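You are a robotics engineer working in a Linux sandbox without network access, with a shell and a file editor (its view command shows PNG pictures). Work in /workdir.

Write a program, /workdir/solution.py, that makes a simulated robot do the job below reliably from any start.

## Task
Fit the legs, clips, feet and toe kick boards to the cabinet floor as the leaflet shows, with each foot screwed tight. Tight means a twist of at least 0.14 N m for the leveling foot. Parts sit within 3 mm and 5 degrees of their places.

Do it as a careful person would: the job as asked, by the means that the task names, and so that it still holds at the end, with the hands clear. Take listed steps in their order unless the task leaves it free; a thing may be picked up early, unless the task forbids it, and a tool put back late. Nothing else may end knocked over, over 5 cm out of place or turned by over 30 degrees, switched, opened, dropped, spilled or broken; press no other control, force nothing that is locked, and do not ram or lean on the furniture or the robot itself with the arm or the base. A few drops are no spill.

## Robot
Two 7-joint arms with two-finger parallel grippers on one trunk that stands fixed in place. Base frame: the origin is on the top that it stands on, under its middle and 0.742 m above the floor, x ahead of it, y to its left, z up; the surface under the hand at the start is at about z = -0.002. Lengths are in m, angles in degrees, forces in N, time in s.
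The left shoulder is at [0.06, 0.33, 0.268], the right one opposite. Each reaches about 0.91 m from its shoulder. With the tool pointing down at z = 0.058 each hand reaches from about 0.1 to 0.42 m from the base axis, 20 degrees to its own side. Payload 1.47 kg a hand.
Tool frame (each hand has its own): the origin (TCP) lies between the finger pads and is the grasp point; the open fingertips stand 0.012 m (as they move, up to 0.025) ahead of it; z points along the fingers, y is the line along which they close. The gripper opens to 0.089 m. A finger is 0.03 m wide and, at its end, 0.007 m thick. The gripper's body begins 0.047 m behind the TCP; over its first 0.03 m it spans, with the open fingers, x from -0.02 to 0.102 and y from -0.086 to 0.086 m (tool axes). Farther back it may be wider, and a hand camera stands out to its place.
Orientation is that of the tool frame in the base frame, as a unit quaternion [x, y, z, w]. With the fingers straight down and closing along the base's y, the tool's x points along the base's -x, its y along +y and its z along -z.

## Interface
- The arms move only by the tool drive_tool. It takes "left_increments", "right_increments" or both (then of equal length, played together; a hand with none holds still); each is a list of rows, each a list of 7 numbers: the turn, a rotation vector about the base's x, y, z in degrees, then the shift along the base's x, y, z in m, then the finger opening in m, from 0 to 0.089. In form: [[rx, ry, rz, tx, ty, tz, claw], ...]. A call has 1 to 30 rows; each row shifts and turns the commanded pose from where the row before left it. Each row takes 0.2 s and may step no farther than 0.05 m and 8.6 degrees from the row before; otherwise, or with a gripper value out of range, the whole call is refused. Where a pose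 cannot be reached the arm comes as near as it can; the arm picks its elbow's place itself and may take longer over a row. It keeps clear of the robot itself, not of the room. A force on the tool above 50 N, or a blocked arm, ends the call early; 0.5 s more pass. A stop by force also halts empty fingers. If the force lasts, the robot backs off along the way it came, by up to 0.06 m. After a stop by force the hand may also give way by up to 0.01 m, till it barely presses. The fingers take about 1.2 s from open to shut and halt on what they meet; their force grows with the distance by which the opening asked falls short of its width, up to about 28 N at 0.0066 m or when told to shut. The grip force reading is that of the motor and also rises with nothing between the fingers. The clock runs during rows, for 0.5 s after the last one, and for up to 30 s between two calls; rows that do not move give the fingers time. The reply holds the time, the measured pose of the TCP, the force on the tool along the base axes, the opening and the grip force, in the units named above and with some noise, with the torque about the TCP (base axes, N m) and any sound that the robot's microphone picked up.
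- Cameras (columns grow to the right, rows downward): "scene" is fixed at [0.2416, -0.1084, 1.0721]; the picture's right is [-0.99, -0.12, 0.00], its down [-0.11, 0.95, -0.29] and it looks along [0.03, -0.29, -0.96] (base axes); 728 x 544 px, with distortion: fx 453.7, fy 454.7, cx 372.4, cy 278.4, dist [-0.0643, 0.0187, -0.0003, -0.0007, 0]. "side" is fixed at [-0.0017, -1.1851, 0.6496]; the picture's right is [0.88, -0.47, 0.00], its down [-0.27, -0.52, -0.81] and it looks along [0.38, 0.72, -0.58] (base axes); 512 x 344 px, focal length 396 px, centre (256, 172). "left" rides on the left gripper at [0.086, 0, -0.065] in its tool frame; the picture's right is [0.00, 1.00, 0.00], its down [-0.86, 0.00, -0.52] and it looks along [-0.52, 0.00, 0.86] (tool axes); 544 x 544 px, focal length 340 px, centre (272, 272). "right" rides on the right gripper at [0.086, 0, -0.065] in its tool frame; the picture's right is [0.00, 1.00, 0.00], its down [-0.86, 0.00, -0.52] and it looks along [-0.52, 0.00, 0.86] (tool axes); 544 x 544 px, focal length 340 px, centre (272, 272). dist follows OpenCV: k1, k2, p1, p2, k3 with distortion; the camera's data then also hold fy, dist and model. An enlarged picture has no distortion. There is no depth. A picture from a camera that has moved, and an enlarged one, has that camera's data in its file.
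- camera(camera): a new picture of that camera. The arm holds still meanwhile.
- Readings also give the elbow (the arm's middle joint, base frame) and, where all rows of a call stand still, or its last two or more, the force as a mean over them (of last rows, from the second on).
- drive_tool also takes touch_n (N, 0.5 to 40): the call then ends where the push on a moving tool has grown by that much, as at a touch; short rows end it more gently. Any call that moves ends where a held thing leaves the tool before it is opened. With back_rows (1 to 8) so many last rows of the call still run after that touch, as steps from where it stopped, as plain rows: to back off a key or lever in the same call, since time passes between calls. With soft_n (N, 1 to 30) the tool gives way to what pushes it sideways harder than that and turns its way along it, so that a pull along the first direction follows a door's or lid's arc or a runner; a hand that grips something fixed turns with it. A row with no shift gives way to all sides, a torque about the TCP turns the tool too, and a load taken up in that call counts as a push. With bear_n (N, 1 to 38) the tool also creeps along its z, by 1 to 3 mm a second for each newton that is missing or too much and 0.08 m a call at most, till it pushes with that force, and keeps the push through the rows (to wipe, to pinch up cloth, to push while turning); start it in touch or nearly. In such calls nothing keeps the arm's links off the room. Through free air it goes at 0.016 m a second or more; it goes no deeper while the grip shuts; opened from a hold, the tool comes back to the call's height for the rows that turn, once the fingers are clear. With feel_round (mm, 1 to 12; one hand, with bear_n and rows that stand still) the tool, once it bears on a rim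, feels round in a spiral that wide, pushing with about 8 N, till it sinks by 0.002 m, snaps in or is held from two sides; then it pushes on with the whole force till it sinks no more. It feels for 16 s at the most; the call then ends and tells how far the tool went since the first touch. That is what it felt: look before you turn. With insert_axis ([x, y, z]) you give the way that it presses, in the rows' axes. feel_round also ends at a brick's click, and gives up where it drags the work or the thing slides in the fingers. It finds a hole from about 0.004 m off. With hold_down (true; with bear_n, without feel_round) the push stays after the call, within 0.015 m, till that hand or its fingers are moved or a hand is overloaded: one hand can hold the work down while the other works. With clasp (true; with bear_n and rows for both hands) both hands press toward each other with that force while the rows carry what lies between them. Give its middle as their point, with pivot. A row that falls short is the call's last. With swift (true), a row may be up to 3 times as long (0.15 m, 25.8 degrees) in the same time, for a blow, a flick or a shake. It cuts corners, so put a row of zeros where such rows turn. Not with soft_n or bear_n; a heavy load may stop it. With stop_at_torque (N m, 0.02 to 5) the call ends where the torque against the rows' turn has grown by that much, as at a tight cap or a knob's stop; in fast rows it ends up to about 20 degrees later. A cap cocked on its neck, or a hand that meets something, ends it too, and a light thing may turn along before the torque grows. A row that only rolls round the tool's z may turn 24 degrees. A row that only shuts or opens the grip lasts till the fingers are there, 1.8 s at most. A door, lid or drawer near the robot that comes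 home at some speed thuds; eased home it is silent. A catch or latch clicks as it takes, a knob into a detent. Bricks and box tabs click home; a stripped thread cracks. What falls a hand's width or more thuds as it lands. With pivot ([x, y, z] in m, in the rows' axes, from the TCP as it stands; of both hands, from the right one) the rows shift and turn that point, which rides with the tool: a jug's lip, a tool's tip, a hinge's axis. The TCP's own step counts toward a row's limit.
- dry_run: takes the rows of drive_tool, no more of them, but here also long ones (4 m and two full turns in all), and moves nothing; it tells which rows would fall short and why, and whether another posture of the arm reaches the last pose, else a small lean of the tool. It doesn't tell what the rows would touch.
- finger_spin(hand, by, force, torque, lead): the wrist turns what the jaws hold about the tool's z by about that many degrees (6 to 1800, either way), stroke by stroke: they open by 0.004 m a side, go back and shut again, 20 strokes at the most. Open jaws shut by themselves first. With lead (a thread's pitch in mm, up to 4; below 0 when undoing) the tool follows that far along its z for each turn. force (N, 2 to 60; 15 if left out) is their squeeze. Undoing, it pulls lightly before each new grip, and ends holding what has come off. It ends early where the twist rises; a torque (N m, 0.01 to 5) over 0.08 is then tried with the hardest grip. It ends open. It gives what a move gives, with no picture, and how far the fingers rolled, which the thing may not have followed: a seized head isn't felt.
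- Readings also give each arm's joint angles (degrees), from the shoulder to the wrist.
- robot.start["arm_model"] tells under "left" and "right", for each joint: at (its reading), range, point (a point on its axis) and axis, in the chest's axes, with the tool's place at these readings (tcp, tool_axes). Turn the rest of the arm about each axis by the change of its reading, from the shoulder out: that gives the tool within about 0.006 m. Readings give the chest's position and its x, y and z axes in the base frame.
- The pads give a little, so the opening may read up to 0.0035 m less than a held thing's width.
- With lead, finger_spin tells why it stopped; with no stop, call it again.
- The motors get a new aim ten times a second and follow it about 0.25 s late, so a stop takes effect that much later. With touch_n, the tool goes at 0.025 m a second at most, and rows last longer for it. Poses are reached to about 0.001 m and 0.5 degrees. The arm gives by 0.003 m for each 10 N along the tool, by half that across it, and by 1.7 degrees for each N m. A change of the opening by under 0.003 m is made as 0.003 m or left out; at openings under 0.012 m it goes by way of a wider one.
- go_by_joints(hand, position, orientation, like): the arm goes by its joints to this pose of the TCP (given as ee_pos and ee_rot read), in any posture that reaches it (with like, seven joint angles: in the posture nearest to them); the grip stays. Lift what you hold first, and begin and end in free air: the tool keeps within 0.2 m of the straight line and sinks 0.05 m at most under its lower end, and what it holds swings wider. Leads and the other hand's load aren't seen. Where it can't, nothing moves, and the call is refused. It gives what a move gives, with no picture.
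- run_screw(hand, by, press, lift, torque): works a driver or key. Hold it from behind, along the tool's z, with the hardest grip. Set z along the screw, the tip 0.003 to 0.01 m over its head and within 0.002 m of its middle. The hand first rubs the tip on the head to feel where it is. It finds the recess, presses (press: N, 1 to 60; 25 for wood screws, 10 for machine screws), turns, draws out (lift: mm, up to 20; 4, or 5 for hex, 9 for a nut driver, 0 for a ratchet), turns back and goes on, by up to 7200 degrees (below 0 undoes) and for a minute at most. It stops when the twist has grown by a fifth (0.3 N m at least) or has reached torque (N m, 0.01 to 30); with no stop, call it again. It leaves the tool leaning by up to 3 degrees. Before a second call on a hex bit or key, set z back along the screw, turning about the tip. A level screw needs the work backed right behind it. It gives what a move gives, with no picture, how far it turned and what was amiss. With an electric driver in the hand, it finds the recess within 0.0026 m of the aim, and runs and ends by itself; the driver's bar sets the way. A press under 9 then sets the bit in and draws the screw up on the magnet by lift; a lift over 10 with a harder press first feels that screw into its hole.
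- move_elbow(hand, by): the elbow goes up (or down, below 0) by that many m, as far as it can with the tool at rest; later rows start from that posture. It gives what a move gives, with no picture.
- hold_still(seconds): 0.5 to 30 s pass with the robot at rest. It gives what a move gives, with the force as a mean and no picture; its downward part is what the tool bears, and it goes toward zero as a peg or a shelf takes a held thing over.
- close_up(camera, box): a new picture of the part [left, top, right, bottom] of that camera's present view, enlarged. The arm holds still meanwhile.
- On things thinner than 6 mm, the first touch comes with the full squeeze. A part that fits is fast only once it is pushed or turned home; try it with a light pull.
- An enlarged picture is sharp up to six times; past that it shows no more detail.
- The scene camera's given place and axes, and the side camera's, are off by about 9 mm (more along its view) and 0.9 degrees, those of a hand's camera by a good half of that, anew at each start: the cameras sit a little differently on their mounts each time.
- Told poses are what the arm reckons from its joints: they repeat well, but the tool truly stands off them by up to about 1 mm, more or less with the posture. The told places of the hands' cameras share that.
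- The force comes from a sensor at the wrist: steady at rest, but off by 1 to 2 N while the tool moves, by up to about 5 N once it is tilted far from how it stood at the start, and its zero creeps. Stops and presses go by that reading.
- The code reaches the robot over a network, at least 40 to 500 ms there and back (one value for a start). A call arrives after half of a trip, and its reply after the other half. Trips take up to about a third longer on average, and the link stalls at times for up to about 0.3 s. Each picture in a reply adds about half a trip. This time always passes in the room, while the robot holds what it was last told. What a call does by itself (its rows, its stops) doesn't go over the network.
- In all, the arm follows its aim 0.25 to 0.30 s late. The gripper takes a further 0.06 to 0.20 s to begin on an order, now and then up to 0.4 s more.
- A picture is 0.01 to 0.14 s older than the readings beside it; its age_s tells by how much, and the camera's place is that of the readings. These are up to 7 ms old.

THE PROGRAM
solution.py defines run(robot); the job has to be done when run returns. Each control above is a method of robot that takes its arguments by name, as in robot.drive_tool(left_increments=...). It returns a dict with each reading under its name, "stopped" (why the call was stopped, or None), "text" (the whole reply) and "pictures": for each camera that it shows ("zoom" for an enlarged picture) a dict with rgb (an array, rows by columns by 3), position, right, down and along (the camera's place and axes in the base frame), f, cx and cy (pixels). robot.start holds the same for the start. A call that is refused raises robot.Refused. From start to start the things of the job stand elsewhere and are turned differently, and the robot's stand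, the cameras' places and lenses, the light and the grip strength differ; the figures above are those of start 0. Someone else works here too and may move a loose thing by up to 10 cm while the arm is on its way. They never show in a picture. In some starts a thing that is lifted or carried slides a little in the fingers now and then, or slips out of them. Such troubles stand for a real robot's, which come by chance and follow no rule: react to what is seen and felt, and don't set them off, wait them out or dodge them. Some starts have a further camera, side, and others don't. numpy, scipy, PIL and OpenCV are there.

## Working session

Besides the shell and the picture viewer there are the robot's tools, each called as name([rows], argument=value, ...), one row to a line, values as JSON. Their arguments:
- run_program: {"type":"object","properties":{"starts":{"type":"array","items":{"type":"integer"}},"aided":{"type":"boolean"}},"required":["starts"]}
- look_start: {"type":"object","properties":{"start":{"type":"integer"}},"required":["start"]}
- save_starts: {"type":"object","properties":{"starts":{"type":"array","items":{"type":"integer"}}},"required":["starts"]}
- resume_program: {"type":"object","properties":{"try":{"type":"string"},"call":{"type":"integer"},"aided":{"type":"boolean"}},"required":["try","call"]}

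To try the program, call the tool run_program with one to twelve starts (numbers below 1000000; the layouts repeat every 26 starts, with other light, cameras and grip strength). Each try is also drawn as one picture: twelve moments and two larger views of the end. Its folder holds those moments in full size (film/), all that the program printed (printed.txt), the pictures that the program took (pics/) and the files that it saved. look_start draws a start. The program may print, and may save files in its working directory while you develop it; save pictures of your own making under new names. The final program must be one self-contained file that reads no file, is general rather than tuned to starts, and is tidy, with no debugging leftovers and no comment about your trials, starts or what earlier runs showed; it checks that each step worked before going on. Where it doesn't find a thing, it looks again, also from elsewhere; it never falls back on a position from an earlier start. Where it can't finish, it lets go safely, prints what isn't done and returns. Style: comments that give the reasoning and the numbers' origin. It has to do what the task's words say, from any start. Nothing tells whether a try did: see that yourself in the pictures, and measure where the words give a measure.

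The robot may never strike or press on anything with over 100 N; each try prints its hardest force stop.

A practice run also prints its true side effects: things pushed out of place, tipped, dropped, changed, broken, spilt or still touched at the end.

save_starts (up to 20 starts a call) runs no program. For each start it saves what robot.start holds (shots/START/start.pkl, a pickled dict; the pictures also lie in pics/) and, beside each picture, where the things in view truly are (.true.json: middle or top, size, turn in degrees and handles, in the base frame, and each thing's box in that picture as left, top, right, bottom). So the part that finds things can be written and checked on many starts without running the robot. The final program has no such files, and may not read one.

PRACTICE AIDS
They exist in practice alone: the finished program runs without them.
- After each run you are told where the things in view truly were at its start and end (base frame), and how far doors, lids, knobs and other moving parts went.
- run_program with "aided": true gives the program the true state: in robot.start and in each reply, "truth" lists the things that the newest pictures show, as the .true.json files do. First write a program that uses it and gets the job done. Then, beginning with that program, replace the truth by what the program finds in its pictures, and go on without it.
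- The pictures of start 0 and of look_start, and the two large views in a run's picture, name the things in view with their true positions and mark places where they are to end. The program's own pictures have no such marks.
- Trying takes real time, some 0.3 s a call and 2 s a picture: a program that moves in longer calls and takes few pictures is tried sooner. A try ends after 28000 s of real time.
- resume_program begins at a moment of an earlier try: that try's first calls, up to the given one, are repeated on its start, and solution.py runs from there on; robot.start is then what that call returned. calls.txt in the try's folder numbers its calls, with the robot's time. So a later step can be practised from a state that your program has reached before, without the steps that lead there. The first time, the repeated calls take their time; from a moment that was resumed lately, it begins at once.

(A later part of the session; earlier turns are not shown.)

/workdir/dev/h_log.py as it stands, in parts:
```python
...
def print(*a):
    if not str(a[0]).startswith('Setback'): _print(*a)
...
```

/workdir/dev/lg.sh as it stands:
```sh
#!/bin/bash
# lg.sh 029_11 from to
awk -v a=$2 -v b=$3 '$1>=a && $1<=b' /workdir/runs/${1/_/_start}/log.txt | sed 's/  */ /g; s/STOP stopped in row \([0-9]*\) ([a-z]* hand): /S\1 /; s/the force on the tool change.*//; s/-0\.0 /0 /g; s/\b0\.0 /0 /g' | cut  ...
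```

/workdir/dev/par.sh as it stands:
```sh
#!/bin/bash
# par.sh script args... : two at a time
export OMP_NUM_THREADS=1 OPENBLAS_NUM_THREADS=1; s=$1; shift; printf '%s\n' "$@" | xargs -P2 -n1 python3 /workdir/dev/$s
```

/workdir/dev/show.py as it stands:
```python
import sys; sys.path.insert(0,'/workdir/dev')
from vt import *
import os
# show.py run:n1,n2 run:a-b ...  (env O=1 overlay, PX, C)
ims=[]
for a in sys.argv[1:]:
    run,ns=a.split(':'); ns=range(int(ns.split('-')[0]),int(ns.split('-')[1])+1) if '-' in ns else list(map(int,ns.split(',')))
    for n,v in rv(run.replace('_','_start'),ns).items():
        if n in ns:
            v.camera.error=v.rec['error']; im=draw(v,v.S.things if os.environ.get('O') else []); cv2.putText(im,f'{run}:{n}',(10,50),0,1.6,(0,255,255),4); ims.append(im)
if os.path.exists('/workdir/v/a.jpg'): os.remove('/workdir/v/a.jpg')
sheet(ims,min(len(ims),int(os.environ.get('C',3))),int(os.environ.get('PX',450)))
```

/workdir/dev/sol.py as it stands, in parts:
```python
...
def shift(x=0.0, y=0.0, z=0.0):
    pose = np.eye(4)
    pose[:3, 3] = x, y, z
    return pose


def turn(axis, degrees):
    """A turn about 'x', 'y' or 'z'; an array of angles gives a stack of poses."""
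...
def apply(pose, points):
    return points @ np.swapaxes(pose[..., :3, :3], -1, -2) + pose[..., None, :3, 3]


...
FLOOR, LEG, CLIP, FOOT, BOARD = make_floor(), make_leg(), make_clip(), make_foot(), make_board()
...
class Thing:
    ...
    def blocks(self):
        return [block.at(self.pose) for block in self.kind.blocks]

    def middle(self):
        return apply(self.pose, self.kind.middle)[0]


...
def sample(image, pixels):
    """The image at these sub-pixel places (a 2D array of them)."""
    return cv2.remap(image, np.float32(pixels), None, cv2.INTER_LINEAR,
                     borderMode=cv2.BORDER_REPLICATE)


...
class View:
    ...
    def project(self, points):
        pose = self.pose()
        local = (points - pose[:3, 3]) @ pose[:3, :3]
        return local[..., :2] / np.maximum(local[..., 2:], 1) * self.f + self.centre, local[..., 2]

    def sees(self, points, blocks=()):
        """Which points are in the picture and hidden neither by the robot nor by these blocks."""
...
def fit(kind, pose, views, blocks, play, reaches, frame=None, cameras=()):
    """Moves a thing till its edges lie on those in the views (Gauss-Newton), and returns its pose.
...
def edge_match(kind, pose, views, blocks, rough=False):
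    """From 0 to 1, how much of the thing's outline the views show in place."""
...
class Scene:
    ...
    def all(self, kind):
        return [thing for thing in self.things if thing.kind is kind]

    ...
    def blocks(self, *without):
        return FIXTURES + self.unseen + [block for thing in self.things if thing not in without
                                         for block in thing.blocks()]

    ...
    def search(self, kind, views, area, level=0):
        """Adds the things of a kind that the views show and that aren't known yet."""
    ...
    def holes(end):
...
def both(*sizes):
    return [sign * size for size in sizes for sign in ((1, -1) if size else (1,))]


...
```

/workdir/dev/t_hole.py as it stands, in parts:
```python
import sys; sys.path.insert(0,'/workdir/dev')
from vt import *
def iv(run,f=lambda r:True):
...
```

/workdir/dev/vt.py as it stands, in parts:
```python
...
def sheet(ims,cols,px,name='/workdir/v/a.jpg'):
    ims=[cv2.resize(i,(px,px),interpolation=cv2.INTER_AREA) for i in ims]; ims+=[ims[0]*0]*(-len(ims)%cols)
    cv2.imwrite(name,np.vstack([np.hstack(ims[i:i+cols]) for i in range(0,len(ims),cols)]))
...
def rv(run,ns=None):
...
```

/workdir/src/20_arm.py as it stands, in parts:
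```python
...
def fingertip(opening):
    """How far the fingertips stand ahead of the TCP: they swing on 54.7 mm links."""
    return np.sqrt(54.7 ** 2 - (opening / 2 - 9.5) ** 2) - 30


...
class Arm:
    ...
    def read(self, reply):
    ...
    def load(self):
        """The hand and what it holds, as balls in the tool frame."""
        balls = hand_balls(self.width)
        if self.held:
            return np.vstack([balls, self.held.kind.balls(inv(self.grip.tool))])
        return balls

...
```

```bash
cd /workdir && cat > dev/t_clip.py <<'E'
import re,glob,sys,numpy as np
R=[]
for f in sorted(sum((glob.glob(f'/workdir/runs/{r}_*/log.txt') for r in sys.argv[1:]),[])):
    L=open(f).read().split('\n'); kind=None
    for i,l in enumerate(L):
        if '== fit_part' in l: kind=l.split()[5].split('[')[0]; g=re.search(r' g(\d+)',l)[1]
        if '== set_in' in l and kind=='clip':
            P=[];F=[]
            for m in L[i+1:i+7]:
                a=re.search(r'\[(\S+) (\S+) (\S+)\|.*F (\S+) (\S+) (\S+)',m)
                if not a: break
                P.append(list(map(float,a.groups()[:3]))); F.append(list(map(float,a.groups()[3:])))
            if len(P)<4: print(f,l); continue
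            P=np.array(P);F=np.array(F); seat=float(re.search(r'\[(\S+) (\S+) (\S+)\|',l)[3])
            R.append((f.split('/')[3].replace('start',''),l.split()[0],g,P[1,2]-seat-67,P[2,2]-P[1,2],F[2],P[3,2]-P[1,2],F[3],'fe4' in L[i+5],P[4,2]-P[1,2]))
print(len(R)); A=np.array([(r[4],r[5][2],r[6]) for r in R]); print(np.percentile(A,[0,10,50,90,100],axis=0).round(1))
print('touch g0',np.percentile([r[3] for r in R if r[2] in '01'],[0,10,50,90,100]).round(1))
for r in R:
    if r[8] or r[6]>-1.7 or r[5][2]>2.5: print(*[np.round(x,1) if not isinstance(x,(str,bool)) else x for x in r])
E
python3 dev/t_clip.py 029 035; bash dev/lg.sh 035_115 329 335; bash dev/lg.sh 035_113 273 281;  bash dev/lg.sh 035_154 292 302; bash dev/lg.sh 035_105 286 290
```

```text
71
[[-1.2  0.  -8.7]
 [-0.7  1.6 -7. ]
 [-0.2  2.4 -3.6]
 [ 0.2  3.3 -2.6]
 [ 0.7  4.1  0.5]]
touch g0 [24.5 25.3 25.8 27.  29.5]
029_10 205 0 25.5 0.1 [-0.9 -0.6  4. ] -3.4 [-0.5 -0.5  0.4] False -66.6
029_11 272 0 26.0 0.1 [-0.6 -0.1  2.8] -2.3 [-0.5  1.   0.4] False -66.5
029_12 176 0 25.8 0.3 [0.7 0.3 2.7] -2.8 [0.4 0.7 0.7] False -66.6
029_12 239 1 25.4 0.1 [ 1.2 -0.3  3.5] -3.6 [ 2.  -0.4  0.2] False -66.7
029_15 229 0 25.9 0.2 [ 0.9 -1.1  3.2] -3.1 [ 0.8 -0.9  0.7] False -66.5
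029_15 272 3 29.4 -0.9 [-0.4 -0.9  3.6] -4.5 [ 0.1 -0.4  0.8] False -67.5
029_17 230 0 25.6 0.6 [-0.3 -1.   2.7] -3.5 [ 0.2 -0.2 -0.6] False -66.3
029_18 214 0 25.9 -0.8 [-0.6 -1.4  2.1] -0.9 [-0.4 -1.6  0.9] True -7.0
029_20 193 0 25.0 -0.4 [0.5 0.  2.6] -4.3 [0.  0.2 1.7] False -67.3
029_20 216 24 30.2 -0.1 [ 0.  -0.5  3.3] -3.3 [0.3 0.3 0.3] False -67.1
029_20 277 1 25.8 -0.1 [0.1 0.9 2.7] -3.0 [0.5 1.1 1.1] False -67.0
029_22 193 24 30.3 0.0 [-0.7 -1.5  2.6] -3.0 [-0.3 -1.   0.5] False -66.2
029_22 298 0 25.6 0.2 [ 0.4 -0.8  3. ] -1.8 [ 0.2 -0.5  0.1] False -66.1
029_24 192 0 25.5 -0.2 [ 0.6 -0.5  2.9] -3.1 [-0.1 -0.8  1. ] False -67.1
029_24 213 0 25.5 -0.4 [ 0.7 -0.6  2.9] -3.4 [ 0.7 -1.3  1.8] False -66.8
029_24 235 2 29.8 -0.8 [-0.5 -0.5  3.9] -5.3 [-0.4 -0.2  0.3] False -67.3
029_24 257 2 30.1 -0.7 [-0.5 -0.5  2.7] -4.8 [-0.4 -0.2  1.1] False -67.4
035_105 201 0 25.3 0.4 [0.3 0.6 4. ] 0.5 [1.  0.6 0.7] True 0.3
035_113 259 4 28.5 -0.4 [1.2 1.1 3.1] -5.3 [1.1 0.8 0.8] False -66.8
035_118 306 0 25.4 0.2 [-0.1  0.   3.6] -3.3 [-0.1 -0.3 -0.3] False -66.7
035_118 387 0 27.0 -0.1 [-0.8  0.5  3.2] -2.8 [-0.1  0.1  1.1] False -66.6
035_122 212 0 25.6 0.1 [0.4 1.  2.6] -4.1 [ 0.2  0.4 -0.2] False -67.2
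035_123 233 0 25.8 -0.4 [ 0.5 -0.5  2.6] -3.7 [ 0.  -0.8  0.6] False -69.1
035_123 334 1 25.9 0.1 [ 1.6 -0.7  2.7] -3.9 [0.7 0.3 0.1] False -69.2
035_125 209 3 27.7 0.7 [-0.2  0.4  2.6] -3.5 [-0.4  0.5  1.1] False -65.7
035_125 231 3 29.4 -0.6 [ 0.4 -1.   2.6] -3.4 [ 0.4 -0.5  1.5] False -67.2
035_129 360 2 32.1 -0.7 [-1.   1.3  4.1] -4.2 [-0.4  0.3  0.9] False -67.1
035_129 404 1 25.8 0.1 [0.7 0.4 2.9] -5.0 [0.8 0.2 0.3] False -66.7
329 r d25(0.7 1.0 1.1 -123.4) to5 [151.4 -424.5 35.9|-45.7 t25.2] F 0.4 -0.3 0.9 T0.01 w76.8 
330 confirm clip True m0.65 step 0 0.2 0 0 0 0 true-est 1.1 -2.3 -0.1 tilt 0
331 r d5(0.2 1.2 1.0 -17.4) to5 [153.1 -423.5 19.1|-45.2 t25.1] F 0.3 0 0.8 T0.01 w76.8 
332 r d1(0 0 0 0.0) [153.0 -423.4 19.3|-45.2 t25.0] F 0.5 -0.1 1.1 T0.02 w60.8 
333 r d8(0 0 0 140.0) [152.5 -423.2 159.1|-45.2 t25.0] F 0.2 0 0.8 T0.00 w60.8 
334 r go [419.1 -58.0 459.8|130.7 t30.8] F -0.4 0.3 -0.7 T0.01 w28.9 STOP stopped (right hand): the held thing left the tool; the comm heard
334 !! SETBACK a clip slipped out of the fingers
335 r d1(0 0 0 0.0) [418.8 -59.1 459.8|130.4 t30.7] F 0.3 -0.1 0.1 T0.00 w44.5 
273 confirm clip True m0.67 step 0.2 0.1 0 0 0 0.2 true-est -0.5 -0.1 0.8 tilt 0
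274 r d5(0.2 0.1 -0.3 -17.8) to5 [109.0 -204.6 20.7|-62.9 t34.9] F 0.5 0.5 0.3 T-0.02 w76.9 
275 r d1(0 0 0 0.0) [108.8 -203.9 21.6|-62.6 t35.1] F 0.6 0.1 4.8 T-0.01 w59.6 
276 r d8(0 0 0 140.0) [108.6 -204.6 161.4|-63.0 t35.2] F 0.3 1.0 0.3 T-0.03 w59.6 
277 REFUSED go_by_joints it found no way there; nothing moved from 54.5 -47.8 38.4 162.3 4.9 86.9 137.1 to 65.7 18.0 -8.7 78.3 25.8 65.3 9.0
277 !! SETBACK go_by_joints was refused: it found no way there; nothing moved
278 r go [280.5 116.4 495.4|11.7 t34.1] F 0.1 0.4 0.3 T-0.01 w59.6 
279 r go [303.8 214.9 445.5|33.0 t30.9] F -0.2 2.9 -0.3 T-0.07 w35.3 STOP stopped (right hand): the held thing left the tool; the comm heard
279 !! SETBACK stopped (right hand): the held thing left the tool; the commanded pose is now the measured one
279 == set_down right [299.6 422.1 -6.8|0 t0.0]
280 r go [310.5 407.5 160.9|89.8 t34.9] F -0.2 0.5 0.1 T0.00 w0.0 
280 !! SETBACK a clip slipped out of the fingers
281 r d1(0 0 0 0.0) [310.3 407.6 160.8|89.8 t34.9] F 0 0.7 0.5 T0.01 w16.0 
292 hold m0.50 slid 18.3 step -8.1 -0.1 1.0 -32.8 true-est -8.7 -0.8 0.6 tilt 1
293 r go [345.1 -527.2 270.2|94.8 t32.9] F 0.5 -0.2 -0.5 T0.04 w43.2 
295 hold m0.52 slid 0 step 0 0 0 0 true-est -0.3 6.4 5.4 tilt 32
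295 confirm cabinet floor True m0.70 step -0.4 -0.2 0 0 0 0.1 true-est -0.6 0.9 -0.2 tilt 0
296 r d19(0.1 0 0.3 -94.4) to5 [345.9 -527.1 176.5|94.5 t32.6] F 0.3 -0.2 -0.3 T0.03 w43.2 
297 hold m0.48 slid 0 step 0 0 0 0 true-est -0.8 6.0 5.2 tilt 32
297 confirm cabinet floor True m0.81 step -0.4 -0.1 0 0 0 0 true-est -0.2 0.9 -0.2 tilt 0
297 == set_in right [343.8 -517.3 79.7|94.8 t0.0]
298 r d5(0.1 -1.1 -0.3 -23.6) to5 [344.6 -528.0 152.2|95.2 t33.0] F 0.5 -0.4 -0.4 T0.06 w43.2 
299 r d17(-0.3 0.2 0.6 -16.3) to8 [344.9 -528.1 142.3|94.9 t33.2] F 0.4 -0.1 0.8 T0.06 w43.2 S15 
300 r d1(0 0 0 0.0) [344.9 -528.1 142.3|94.9 t33.2] F 0.5 -0.4 0.2 T0.06 w59.2 
301 r d6(0 0 0 128.6) [344.4 -527.2 270.5|94.8 t32.9] F 0.4 0.2 -0.2 T0.04 w59.2 
302 confirm cabinet floor True m0.65 step 0.3 0.2 0 0 0 0 true-est -0.5 0.7 -0.2 tilt 0
302 confirm foot False m0.09 step 0 0 0 0 0 0 true-est 7.9 -56.0 -77.2 tilt 145
302 !! SETBACK a foot is not seen in its place
286 r d1(0 0 0 0.0) [89.8 -559.5 68.6|-0.2 t0.1] F 0.1 -0.5 0.3 T0.00 w30.0 
287 r d8(0 0 0 140.0) [90.1 -559.7 208.7|-0.1 t0.2] F 0.4 -0.5 0 T0.00 w30.0 
288 r go [389.7 -377.4 232.4|176.1 t0.1] F 0.1 -0.4 0.2 T0.00 w30.0 
290 !! SETBACK it is not clear how the leg lies in the fingers
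290 == set_down right [90.0 -559.5 -6.0|0 t0.0]
```

```bash
cd /workdir && O=1 PX=500 C=3 python3 dev/show.py 035_105:201,229,290 035_154:295,297,302
```

```text
(no output)
```

View /workdir/v/a.jpg

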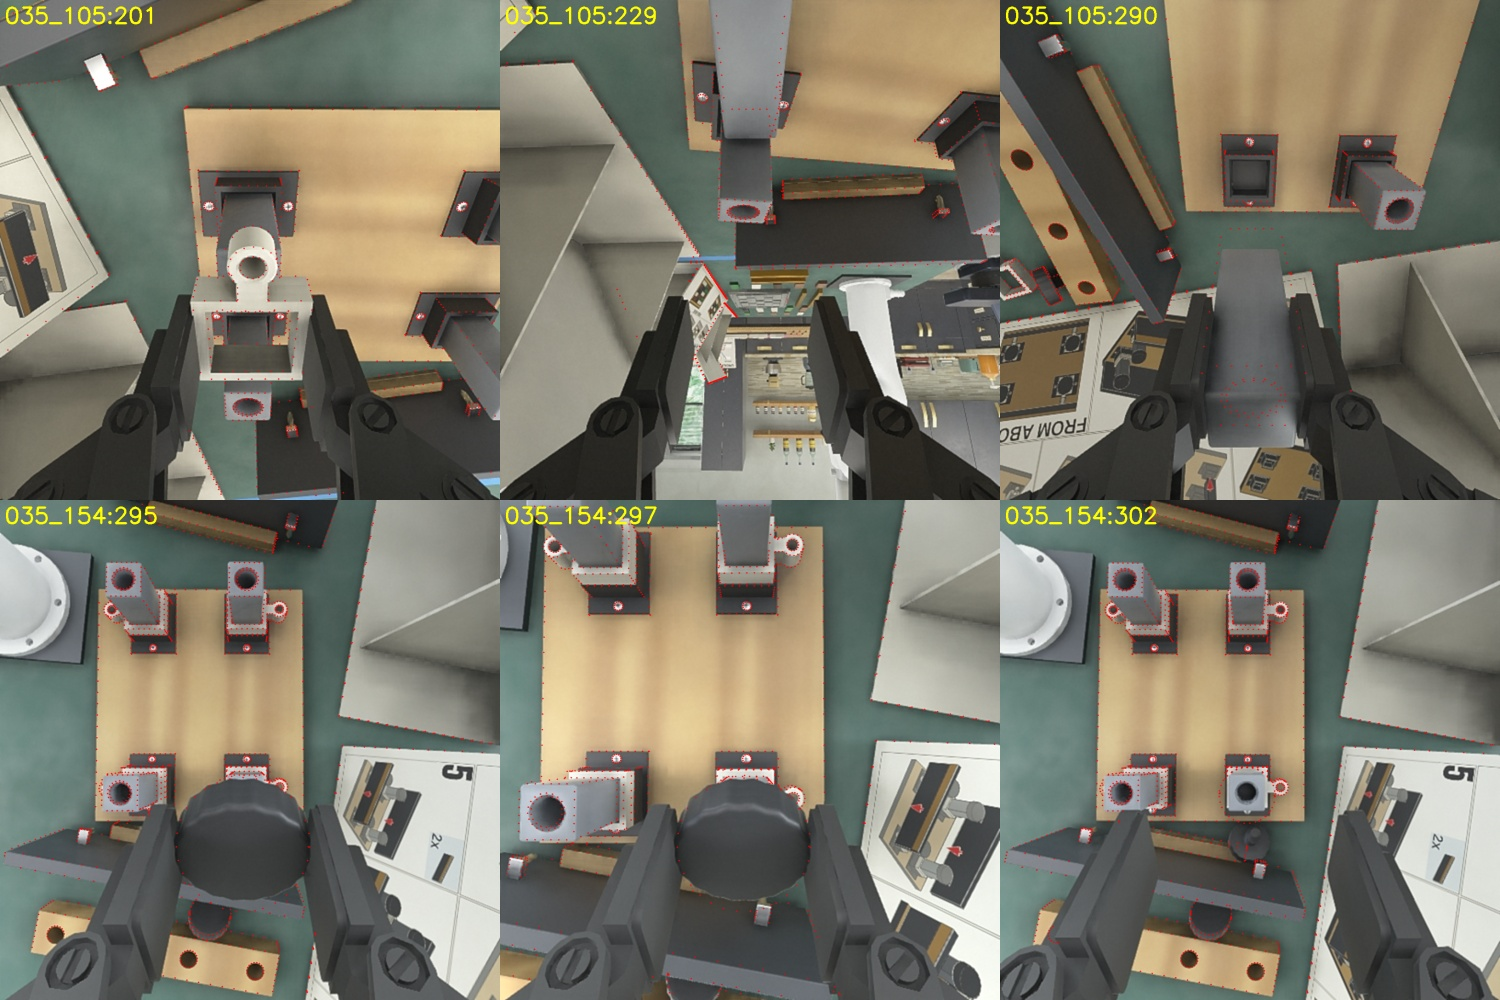

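```bash
cd /workdir
for a in "105 273 310" "118 210 262" "129 232 300" "113 180 204"; do echo "-- $a"; bash dev/lg.sh 035_$a | grep "confirm leg\|== [fm]\|SETB" | awk '!/True m0.[5-9].*step -?0.[0-9] -?0.[0-9]/ || /tilt [1-9][0-9]/' | cut -c1-120| head -16; done; O=1 PX=500 C=3 python3 dev/show.py 035_105:282,284 035_118:218 035_129:240,284 035_113:185
```

```text
-- 105 273 310
279 == fit_part right leg[90.0 -559.5 -6.0|0 t0.0] g0 [-90.0 52.3 21.0|0 t0.0]
282 confirm leg False m0.04 step 0 0 0 0 0 0 true-est -4.0 0.5 138.5 tilt 172
284 confirm leg False m0.04 step 0 0 0 0 0 0 true-est -4.0 0.5 138.5 tilt 172
290 !! SETBACK it is not clear how the leg lies in the fingers
308 confirm leg True m0.63 step 0 0.1 0.1 0 0 0.3 true-est 0.7 -0.6 -0.8 tilt 0
308 == fit_part right leg[90.0 -559.5 -6.0|0 t0.0] g0 [-90.0 52.3 21.0|0 t0.0]
-- 118 210 262
215 confirm leg True m0.44 step 0.4 -0.1 0.7 0 0 -0.3 true-est 0.2 -0.8 -1.7 tilt 0
215 == move_aside left leg[376.1 295.2 10.4|39.5 t90.0] g11 [330.0 273.1 10.4|90.0 t90.0]
218 confirm leg True m0.62 step 67.4 51.1 0 109.1 -143.1 0 true-est 0.3 -0.6 -0.4 tilt 90
218 !! SETBACK a leg is not where it was
230 confirm leg True m0.60 step -67.2 -51.5 0 109.1 -143.1 0 true-est -0.1 -0.6 -0.4 tilt 90
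230 == move_aside left leg[376.3 294.8 10.4|1.5 t90.0] g11 [330.0 273.1 10.4|90.0 t90.0]
234 confirm leg True m0.56 step 66.9 51.1 0 -109.1 143.2 0 true-est 0.7 -0.1 -0.4 tilt 90
234 !! SETBACK a leg is not where it was
246 confirm leg True m0.61 step 0.7 0.4 0 0 0 0.1 true-est -0.1 -0.5 -0.4 tilt 90
246 == fit_part right leg[443.9 346.3 10.4|174.3 t90.0] g8 [-90.0 52.3 21.0|0 t0.0]
254 confirm leg True m0.68 step -0.7 -0.5 0 0 0 0.1 true-est 0.5 0 -0.4 tilt 90
256 confirm leg True m0.73 step -0.1 0 0 0 0 0 true-est 0.6 0 -0.4 tilt 90
-- 129 232 300
238 confirm leg True m0.42 step 0.3 -0.1 0 0 0 -0.2 true-est 0.2 1.2 4.6 tilt 74
240 confirm leg False m0.35 step 0 0 0 0 0 0 true-est 0.2 1.2 4.6 tilt 74
240 !! SETBACK a leg is not where it was
254 confirm leg True m0.47 step 0 -0.4 0.1 0 0 -0.2 true-est 0.3 0.3 -0.8 tilt 0
254 confirm leg True m0.60 step 0.9 1.1 11.1 6.6 5.6 -0.8 true-est 0.3 -0.2 -0.2 tilt 74
254 == move_aside right leg[382.5 37.3 34.0|127.2 t77.9] g11 [107.5 108.8 15.0|0 t90.0]
258 confirm leg True m0.64 step 0.3 -0.7 0 0 0 -0.1 true-est 0 0.5 -0.2 tilt 74
260 confirm leg True m0.44 step 50.4 -66.3 -17.7 -143.2 -109.0 0 true-est 0 0.6 -0.2 tilt 74
260 !! SETBACK a leg is not where it was
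274 confirm leg True m0.47 step 0 0.1 0.1 0 0 0.1 true-est 0.3 0.3 -1.0 tilt 0
274 confirm leg True m0.58 step -50.5 66.8 17.7 143.2 109.1 0 true-est 0.1 -0.1 -0.2 tilt 74
274 == move_aside left leg[382.7 37.2 34.0|127.2 t77.9] g11 [107.5 108.8 15.0|0 t90.0]
282 confirm leg True m0.60 step -0.6 -0.4 0 0 0 0 true-est 0.7 0.3 -0.2 tilt 74
284 confirm leg True m0.54 step 50.0 -65.7 -17.7 -143.3 -108.9 0 true-est 1.0 -0.1 -0.2 tilt 74
284 !! SETBACK a leg is not where it was
297 confirm leg True m0.50 step 0 0.2 0.2 0 0 0 true-est 0.5 0.7 -1.2 tilt 0
-- 113 180 204
183 confirm leg True m0.34 step -0.1 -0.6 0 0 0 1.2 true-est 0.1 1.6 0.3 tilt 0
185 confirm leg False m0.30 step 0 0 0 0 0 0 true-est 0.1 1.6 0.3 tilt 0
185 !! SETBACK a leg is not where it was
200 == fit_part left leg[93.6 -28.7 -6.8|45.4 t0.0] g0 [-90.0 52.3 21.0|0 t0.0]
204 confirm leg True m0.36 step -0.8 0.2 0 0 0 0.1 true-est 0.1 1.5 0.3 tilt 0
```

View /workdir/v/a.jpg

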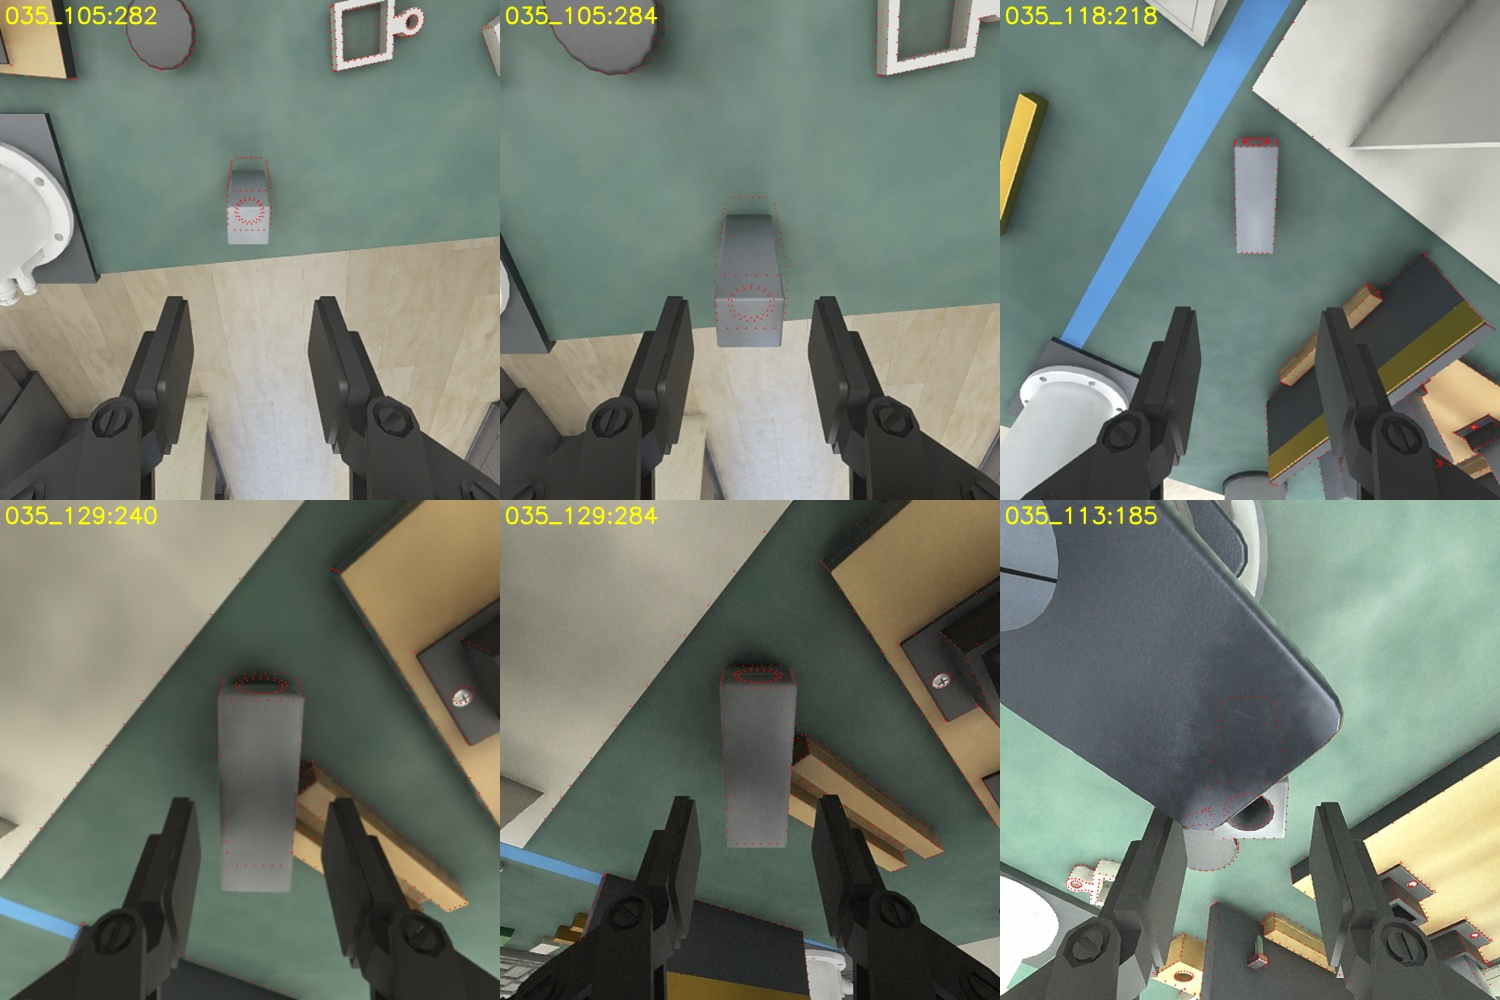

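```bash
cd /workdir && sed -n 1,14p dev/t_hole.py; cat > /tmp/a.py <<'E'
import sys; sys.path.insert(0,'/workdir/dev')
from vt import *
ims=[]; D=[]
for run,a,b,ref,flip in (('035_start118',107,256,256,0),('035_start129',140,305,None,0),('035_start105',214,266,None,1),('029_start14',107,150,None,1),('022_start5',98,190,None,0)):
    V=rv(run,range(a,b+1)); V={n:v for n,v in V.items() if a<=n<=b}
    P=[t.pose for v in V.values() for t in v.S.all(LEG) if abs(t.pose[2,2])<.5 and t is not v.held]
    if not P: print('none',run); continue
    pose=P[-1]@(shift(z=85)@turn('y',180) if flip else np.eye(4)); pose=max((pose@turn('z',k) for k in (0,90,180,270)),key=lambda p:p[2,1])
    for n,v in V.items():
        v.camera.error=v.rec['error']
        for e,end in (('H',pose),('p',pose@shift(z=85)@turn('y',180))):
            g=np.dstack(np.mgrid[-20:20:.5,20:-20:-.5,85:86]).transpose(1,0,2); pts=apply(end,g.reshape(-1,3)).reshape(g.shape)
            s=v.pose()[:3,3]-pts[40,40]; px=16*v.f*(s@end[:3,2])/(s@s)
            B=[b for t in v.S.things if norm(t.middle()-apply(pose,LEG.middle)[0])>25 for b in t.blocks()]
            if px>3 and v.sees(pts[15:70:10,15:70:10].reshape(-1,3),B).all():
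                im=cv2.resize(sample(v.rgb,v.project(pts)[0])[...,::-1],(120,120)); im=np.uint8(np.clip(im*1.5,0,255)); cv2.putText(im,'%s %s:%d %.0f'%(e,run[9:],n,px),(2,12),0,.45,(0,255,255),1); ims.append((e,-px,im))
                D.append((e,run,n,px,sample(v.tone,v.project(pts)[0])[...,2]))
ims.sort(key=lambda r:r[:2]); sheet([r[2] for r in ims],12,120); pickle.dump(D,open('/tmp/holes.pkl','wb'))
E
python3 /tmp/a.py
```

```text
import sys; sys.path.insert(0,'/workdir/dev')
from vt import *
def iv(run,f=lambda r:True):
    V=pickle.load(open(f'/workdir/runs/{run}/views.pkl','rb')); cams={}; i0=next(i for i,r in enumerate(V) if len(r['things'])>1)
    err={r['arm']:r['error'] for r in V[i0:]}
    for i,r in enumerate(V):
        if i<i0:
            if r['arm'] not in err: continue
            r.update(things=V[i0]['things'],error=err[r['arm']],table=V[i0]['table'],home=V[i0]['home'])
        if not f(r) and len(getattr(cams.get(r['arm']),'mats',[]))>2: continue
        pic=dict(r['pic'],rgb=cv2.imdecode(r['png'],1)); c=cams.setdefault(r['arm'],Camera(pic,r['tool'])); c.error=r['error']
        v=View(pic,c,r['balls']); v.rgb=pic['rgb']; v.rec=r
        S=v.S=Scene(); S.unseen=[]; S.table=r['table']; S.things=[Thing(KK[a],p) for a,p,s in r['things']]; S.floor=S.things[0]
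        for t,(a,p,s),h in zip(S.things,r['things'],r['home']):
```

View /workdir/v/a.jpg

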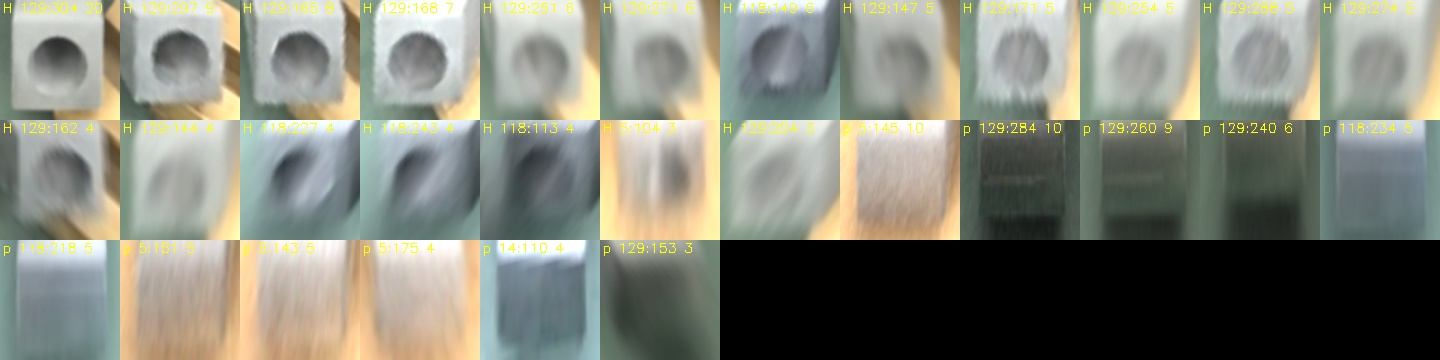

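```bash
cd /workdir && cat > /tmp/b.py <<'E'
import sys; sys.path.insert(0,'/workdir/dev')
from t_hole import *
def dip(t):
    x=np.linspace(-1,1,len(t)); r=t-np.polyval(np.polyfit(x,t,1),x); return min(r[:3].max(),r[-3:].max())-r[2:-2].min()
D=pickle.load(open('/tmp/holes.pkl','rb'))
for e in 'Hp': print(e,*['%.0f:%.2f'%(px,dip(T[32:49:8,16:65:4].mean(0))) for k,run,n,px,T in sorted(D,key=lambda d:-d[3]) if k==e])
R=[]
for run in '035_start105','029_start11','029_start14','035_start113':
  for v in iv(run,lambda r:r['n']<90 or r['n']%3==0):
    for t in v.S.all(LEG):
        if abs(t.pose[2,2])<.99 or (v.rec['held'] is not None and v.S.things[v.rec['held']] is t): continue
        c=[x for x in v.rec['truth'] if 'leg' in x['name'] and norm(1000*np.array(x['centre'])-t.middle())<4]
        if not c: continue
        end=t.pose if t.pose[2,2]>0 else t.pose@shift(z=85)@turn('y',180); s=apply(inv(end),v.pose()[:3,3])[0]-[0,0,85]; px=16*v.f*s[2]/(s@s)
        g=np.dstack(np.mgrid[-4:5:4,-12:13:2,85:86]); pts=apply(end@turn('z',np.degrees(np.arctan2(s[1],s[0]))),g.reshape(-1,3))
        if px>3.5 and v.sees(pts,v.S.blocks(t)).all(): R.append((c[0]['tilt']>90,px,dip(sample(v.tone,v.project(pts.reshape(g.shape))[0])[...,2].mean(0))))
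R=np.array(R)
for k in 0,1: print(k,(R[:,0]==k).sum(),np.percentile(R[R[:,0]==k,2],[0,1,5,50,95,99,100]))
E
python3 /tmp/b.py
```

```text
H 20:0.78 9:0.52 8:0.44 7:0.55 6:0.27 6:0.28 6:0.15 5:0.23 5:0.22 5:0.19 5:0.17 5:0.22 4:0.27 4:0.17 4:0.37 4:0.33 4:0.24 3:0.19 3:0.13
p 10:0.02 10:0.06 9:0.05 6:0.11 5:0.06 5:0.07 5:0.05 5:0.06 4:0.01 4:0.02 3:0.09
0 287 [0.21 0.43 0.51 1.   1.44 1.61 1.86]
1 82 [0.   0.   0.   0.   0.02 0.02 0.03]
```

```bash
cd /workdir && cat > dev/t_hold.py <<'E'
import sys; sys.path.insert(0,'/workdir/dev')
from t_hole import *
run=sys.argv[1]; R=[]; last=None
for v in iv(run,lambda r:r['held'] is not None):
    r=v.rec
    if r['held'] is None: continue
    kind=v.S.things[r['held']].kind
    if last is None or r['n']-last>9: hold=r['hold']
    last=r['n']; before=r['tool']@hold; pads=r['tool']@shift(z=fingertip(r['grip'][1])-10)
    def fitted(start,play,reaches):
        pose=fit(kind,start,[v],(),play,reaches,frame=pads); return edge_match(kind,pose,[v],()),pose
    free=(3,.3,3,.01,5,.01),(8,6,4,2,1,1)
    O=[fitted(before,(.2,.2,.05,.01,.01,.01),(2,1,1)),fitted(before,*free)]
    O.append(max((fitted(shift(z=-s)@pads@turn('y',w)@inv(pads)@before,*free) for s in (0,12,24,36) for w in both(0,15,30)),key=first))
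    c=[x for x in r['truth'] if x['name'].split()[-1]==kind.name]; mid=lambda p:apply(p,kind.middle)[0]
    if not c: continue
    c=min(c,key=lambda x:norm(1000*np.array(x['centre'])-mid(before)))
    err=lambda p:(norm(1000*np.array(c['centre'])-mid(p)),abs(c['tilt']-np.degrees(np.arccos(np.clip(p[2,2],-1,1)))))
    R.append((run,r['n'],kind.name,[(s,norm(apply(p,kind.skin)-apply(before,kind.skin),axis=1).max(),*err(p)) for s,p in O]))
pickle.dump(R,open(f'/tmp/hold_{run}.pkl','wb'))
E
time bash dev/par.sh t_hold.py $(cd runs; ls -d 029_* 035_* | grep -v "start25\|start110"); cat > /tmp/c.py <<'E'
import pickle,glob,numpy as np
np.set_printoptions(precision=2,suppress=True,linewidth=170)
R=sum((pickle.load(open(f,'rb')) for f in sorted(glob.glob('/tmp/hold_*.pkl'))),[])
for k in 'leg clip foot board'.split():
    Q=[r for r in R if r[2]==k and min(o[2] for o in r[3])<45]; A=np.array([r[3] for r in Q]); still=(A[:,0,2]<2.2)&(A[:,0,3]<2.5)
    P=lambda x:np.percentile(x,[0,10,50,90,100])
    print(k,len(A),still.sum(),'nom',P(A[still,0,0]),'r1',P(A[still,1,0]/A[still,0,0]),'r2',P(A[still,2,0]/A[still,0,0]),'err',A[still,:,2].mean(0))
    for r,s in zip(Q,still):
        if not s: print('  ',r[0].replace('start',''),r[1],*['%.2f d%.0f e%.1f/%.0f |'%o for o in r[3]])
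E
python3 /tmp/c.py
```

```text
leg 169 141 nom [0.32 0.47 0.56 0.62 0.73] r1 [0.83 1.   1.06 1.22 1.64] r2 [0.94 1.01 1.06 1.22 1.66] err [1.05 1.59 1.96]
   029_11 174 0.40 d0 e2.7/0 | 0.40 d1 e2.7/0 | 0.40 d1 e2.7/0 |
   029_11 192 0.26 d0 e2.0/180 | 0.29 d2 e1.8/178 | 0.38 d20 e18.9/180 |
   029_11 195 0.32 d0 e2.3/180 | 0.32 d1 e1.9/180 | 0.37 d9 e5.7/173 |
   029_11 197 0.39 d0 e2.1/178 | 0.40 d1 e1.5/177 | 0.42 d8 e5.0/172 |
   029_14 132 0.44 d0 e2.7/2 | 0.59 d3 e1.3/0 | 0.59 d4 e1.4/0 |
   029_14 134 0.44 d0 e2.8/2 | 0.57 d3 e1.4/0 | 0.57 d4 e1.6/0 |
   029_14 215 0.32 d0 e1.4/180 | 0.39 d1 e0.5/180 | 0.41 d16 e6.9/167 |
   029_14 217 0.22 d0 e2.0/179 | 0.39 d2 e0.8/179 | 0.40 d15 e7.2/168 |
   029_17 146 0.23 d0 e28.4/10 | 0.36 d10 e33.0/8 | 0.53 d32 e1.4/0 |
   029_17 149 0.17 d0 e29.0/10 | 0.25 d17 e37.7/6 | 0.62 d31 e1.8/0 |
   029_17 151 0.25 d0 e28.8/9 | 0.38 d7 e25.2/12 | 0.63 d31 e1.4/1 |
   029_18 147 0.59 d0 e5.2/3 | 0.72 d3 e3.4/3 | 0.73 d17 e4.3/7 |
   029_18 149 0.54 d0 e5.6/3 | 0.71 d4 e3.2/3 | 0.73 d17 e4.4/8 |
   029_18 574 0.25 d0 e4.0/2 | 0.27 d5 e7.9/3 | 0.38 d36 e11.7/27 |
   029_22 124 0.45 d0 e4.4/3 | 0.66 d5 e1.3/1 | 0.66 d5 e1.3/1 |
   029_22 127 0.44 d0 e4.4/4 | 0.65 d5 e1.1/0 | 0.66 d6 e1.4/1 |
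   029_22 129 0.42 d0 e4.3/4 | 0.63 d5 e1.4/0 | 0.63 d5 e1.6/0 |
   035_105 270 0.11 d0 e20.3/180 | 0.11 d1 e20.7/179 | 0.41 d23 e4.1/172 |
   035_105 273 0.09 d0 e20.3/164 | 0.11 d2 e20.9/164 | 0.41 d23 e4.2/172 |
   035_105 290 0.06 d0 e11.5/180 | 0.31 d11 e3.2/178 | 0.31 d11 e3.2/178 |
   035_105 319 0.06 d0 e10.9/180 | 0.10 d7 e12.4/174 | 0.25 d15 e7.6/166 |
   035_115 160 0.26 d0 e2.6/3 | 0.56 d4 e1.7/0 | 0.57 d3 e1.9/1 |
   035_115 162 0.28 d0 e3.7/3 | 0.57 d3 e2.9/0 | 0.57 d3 e2.9/0 |
   035_115 208 0.51 d0 e2.2/1 | 0.56 d2 e2.5/1 | 0.56 d2 e2.5/1 |
   035_123 110 0.42 d0 e3.1/2 | 0.56 d3 e1.9/0 | 0.56 d3 e1.9/0 |
   035_123 112 0.42 d0 e3.1/2 | 0.47 d7 e6.8/1 | 0.57 d3 e2.6/0 |
   035_123 148 0.42 d0 e4.2/3 | 0.50 d3 e3.0/0 | 0.56 d5 e1.1/0 |
   035_123 150 0.37 d0 e5.1/3 | 0.54 d4 e2.4/0 | 0.54 d4 e2.5/0 |
clip 154 124 nom [0.44 0.63 0.72 0.77 0.81] r1 [1.   1.01 1.03 1.16 1.69] r2 [1.   1.01 1.03 1.16 1.69] err [1.16 1.42 1.42]
   029_11 248 0.59 d0 e2.7/3 | 0.72 d2 e1.9/0 | 0.72 d3 e1.8/0 |
   029_11 250 0.60 d0 e3.0/3 | 0.74 d3 e2.3/0 | 0.74 d3 e2.2/0 |
   029_14 248 0.40 d0 e5.0/6 | 0.79 d8 e1.0/1 | 0.79 d8 e0.9/1 |
   029_14 251 0.40 d0 e5.0/7 | 0.81 d8 e1.1/0 | 0.81 d8 e1.0/0 |
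   029_14 253 0.46 d0 e4.0/7 | 0.81 d7 e0.5/0 | 0.82 d8 e0.5/0 |
   029_14 315 0.69 d0 e2.6/1 | 0.79 d2 e0.5/1 | 0.79 d2 e0.7/1 |
   029_14 347 0.72 d0 e2.3/4 | 0.81 d4 e1.7/0 | 0.83 d5 e1.7/1 |
   029_14 350 0.69 d0 e1.9/4 | 0.81 d4 e1.4/0 | 0.82 d4 e1.5/0 |
   029_18 234 0.51 d1 e3.3/4 | 0.76 d4 e1.3/0 | 0.76 d4 e1.3/0 |
   029_18 237 0.43 d1 e3.9/4 | 0.76 d5 e1.7/0 | 0.76 d5 e1.5/0 |
   029_18 239 0.56 d1 e3.2/4 | 0.80 d4 e1.2/0 | 0.80 d5 e1.1/0 |
   035_113 236 0.61 d1 e2.2/0 | 0.66 d2 e1.5/1 | 0.66 d2 e1.5/1 |
   035_113 369 0.58 d0 e3.2/1 | 0.76 d3 e1.2/1 | 0.76 d3 e1.2/1 |
   035_113 387 0.39 d0 e1.7/3 | 0.66 d4 e0.8/1 | 0.66 d4 e0.8/1 |
   035_113 389 0.48 d0 e1.5/3 | 0.80 d4 e0.9/1 | 0.80 d4 e0.9/1 |
   035_115 226 0.71 d1 e2.3/0 | 0.73 d1 e2.0/0 | 0.73 d1 e2.0/0 |
   035_115 265 0.37 d0 e3.7/4 | 0.73 d5 e1.2/0 | 0.73 d5 e1.0/0 |
   035_115 268 0.39 d0 e2.9/4 | 0.72 d5 e0.9/0 | 0.72 d5 e0.9/0 |
   035_115 270 0.41 d0 e3.3/4 | 0.73 d5 e1.0/0 | 0.73 d6 e1.1/1 |
   035_115 313 0.66 d1 e2.8/0 | 0.73 d1 e2.4/0 | 0.73 d1 e2.5/0 |
   035_115 315 0.70 d1 e2.8/0 | 0.78 d1 e2.8/0 | 0.78 d1 e2.8/0 |
   035_118 385 0.47 d0 e2.3/2 | 0.75 d3 e1.0/0 | 0.75 d3 e1.1/0 |
   035_118 387 0.45 d0 e2.8/2 | 0.72 d3 e1.3/0 | 0.72 d3 e1.3/0 |
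   035_122 191 0.74 d1 e2.2/0 | 0.77 d1 e2.2/0 | 0.77 d1 e2.1/0 |
   035_123 332 0.51 d0 e1.9/180 | 0.53 d1 e1.8/180 | 0.53 d1 e1.8/180 |
   035_123 334 0.61 d0 e1.4/180 | 0.65 d2 e1.4/179 | 0.65 d2 e1.4/179 |
   035_129 358 0.46 d0 e3.0/3 | 0.71 d3 e1.3/0 | 0.71 d3 e1.3/0 |
   035_129 360 0.39 d0 e6.0/1 | 0.74 d8 e2.1/0 | 0.74 d8 e2.1/0 |
   035_129 380 0.53 d0 e2.7/3 | 0.70 d3 e1.6/0 | 0.70 d3 e1.7/0 |
   035_129 382 0.51 d0 e2.4/3 | 0.70 d3 e1.4/0 | 0.71 d3 e1.5/0 |
foot 129 114 nom [0.35 0.41 0.5  0.59 0.63] r1 [0.82 1.   1.07 1.2  1.59] r2 [0.89 1.02 1.08 1.21 1.59] err [1.   1.82 2.42]
   029_10 336 0.41 d0 e0.9/3 | 0.52 d3 e2.0/2 | 0.52 d3 e2.0/2 |
   029_11 353 0.45 d0 e3.0/2 | 0.52 d2 e2.3/0 | 0.52 d2 e2.3/0 |
   029_11 355 0.39 d0 e2.7/1 | 0.53 d4 e1.5/0 | 0.55 d14 e7.2/24 |
   029_14 473 0.27 d0 e2.3/0 | 0.57 d4 e2.8/2 | 0.57 d4 e2.8/2 |
   029_14 476 0.32 d0 e2.6/0 | 0.52 d4 e2.1/2 | 0.53 d3 e0.5/1 |
   029_14 478 0.27 d0 e2.6/0 | 0.47 d6 e4.1/3 | 0.52 d2 e0.9/1 |
   029_17 593 0.54 d0 e4.5/3 | 0.63 d4 e1.9/1 | 0.64 d5 e1.4/0 |
   029_17 595 0.56 d0 e5.0/1 | 0.60 d2 e3.2/0 | 0.60 d2 e3.2/0 |
   029_20 531 0.26 d0 e21.7/178 | 0.23 d6 e22.7/171 | 0.27 d3 e20.6/177 |
   029_24 430 0.41 d0 e2.8/1 | 0.59 d2 e0.8/1 | 0.59 d2 e0.8/1 |
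   029_24 432 0.42 d0 e2.5/1 | 0.61 d3 e0.4/0 | 0.62 d4 e0.9/0 |
   035_118 613 0.31 d0 e4.0/2 | 0.61 d3 e1.2/2 | 0.61 d3 e1.2/2 |
   035_118 634 0.24 d0 e4.0/1 | 0.57 d3 e3.4/0 | 0.57 d3 e3.4/0 |
   035_118 636 0.28 d0 e3.9/0 | 0.55 d3 e2.2/1 | 0.56 d3 e2.5/0 |
   035_154 451 0.51 d0 e3.1/1 | 0.59 d1 e2.4/0 | 0.59 d1 e2.4/0 |
board 50 49 nom [0.46 0.5  0.56 0.65 0.68] r1 [0.71 0.95 1.02 1.14 1.23] r2 [0.92 1.   1.07 1.24 1.33] err [0.94 1.08 4.66]
   029_17 678 0.61 d0 e2.3/0 | 0.62 d4 e0.9/1 | 0.62 d4 e0.9/1 |
real	0m48.500s
user	1m32.785s
sys	0m1.637s
```

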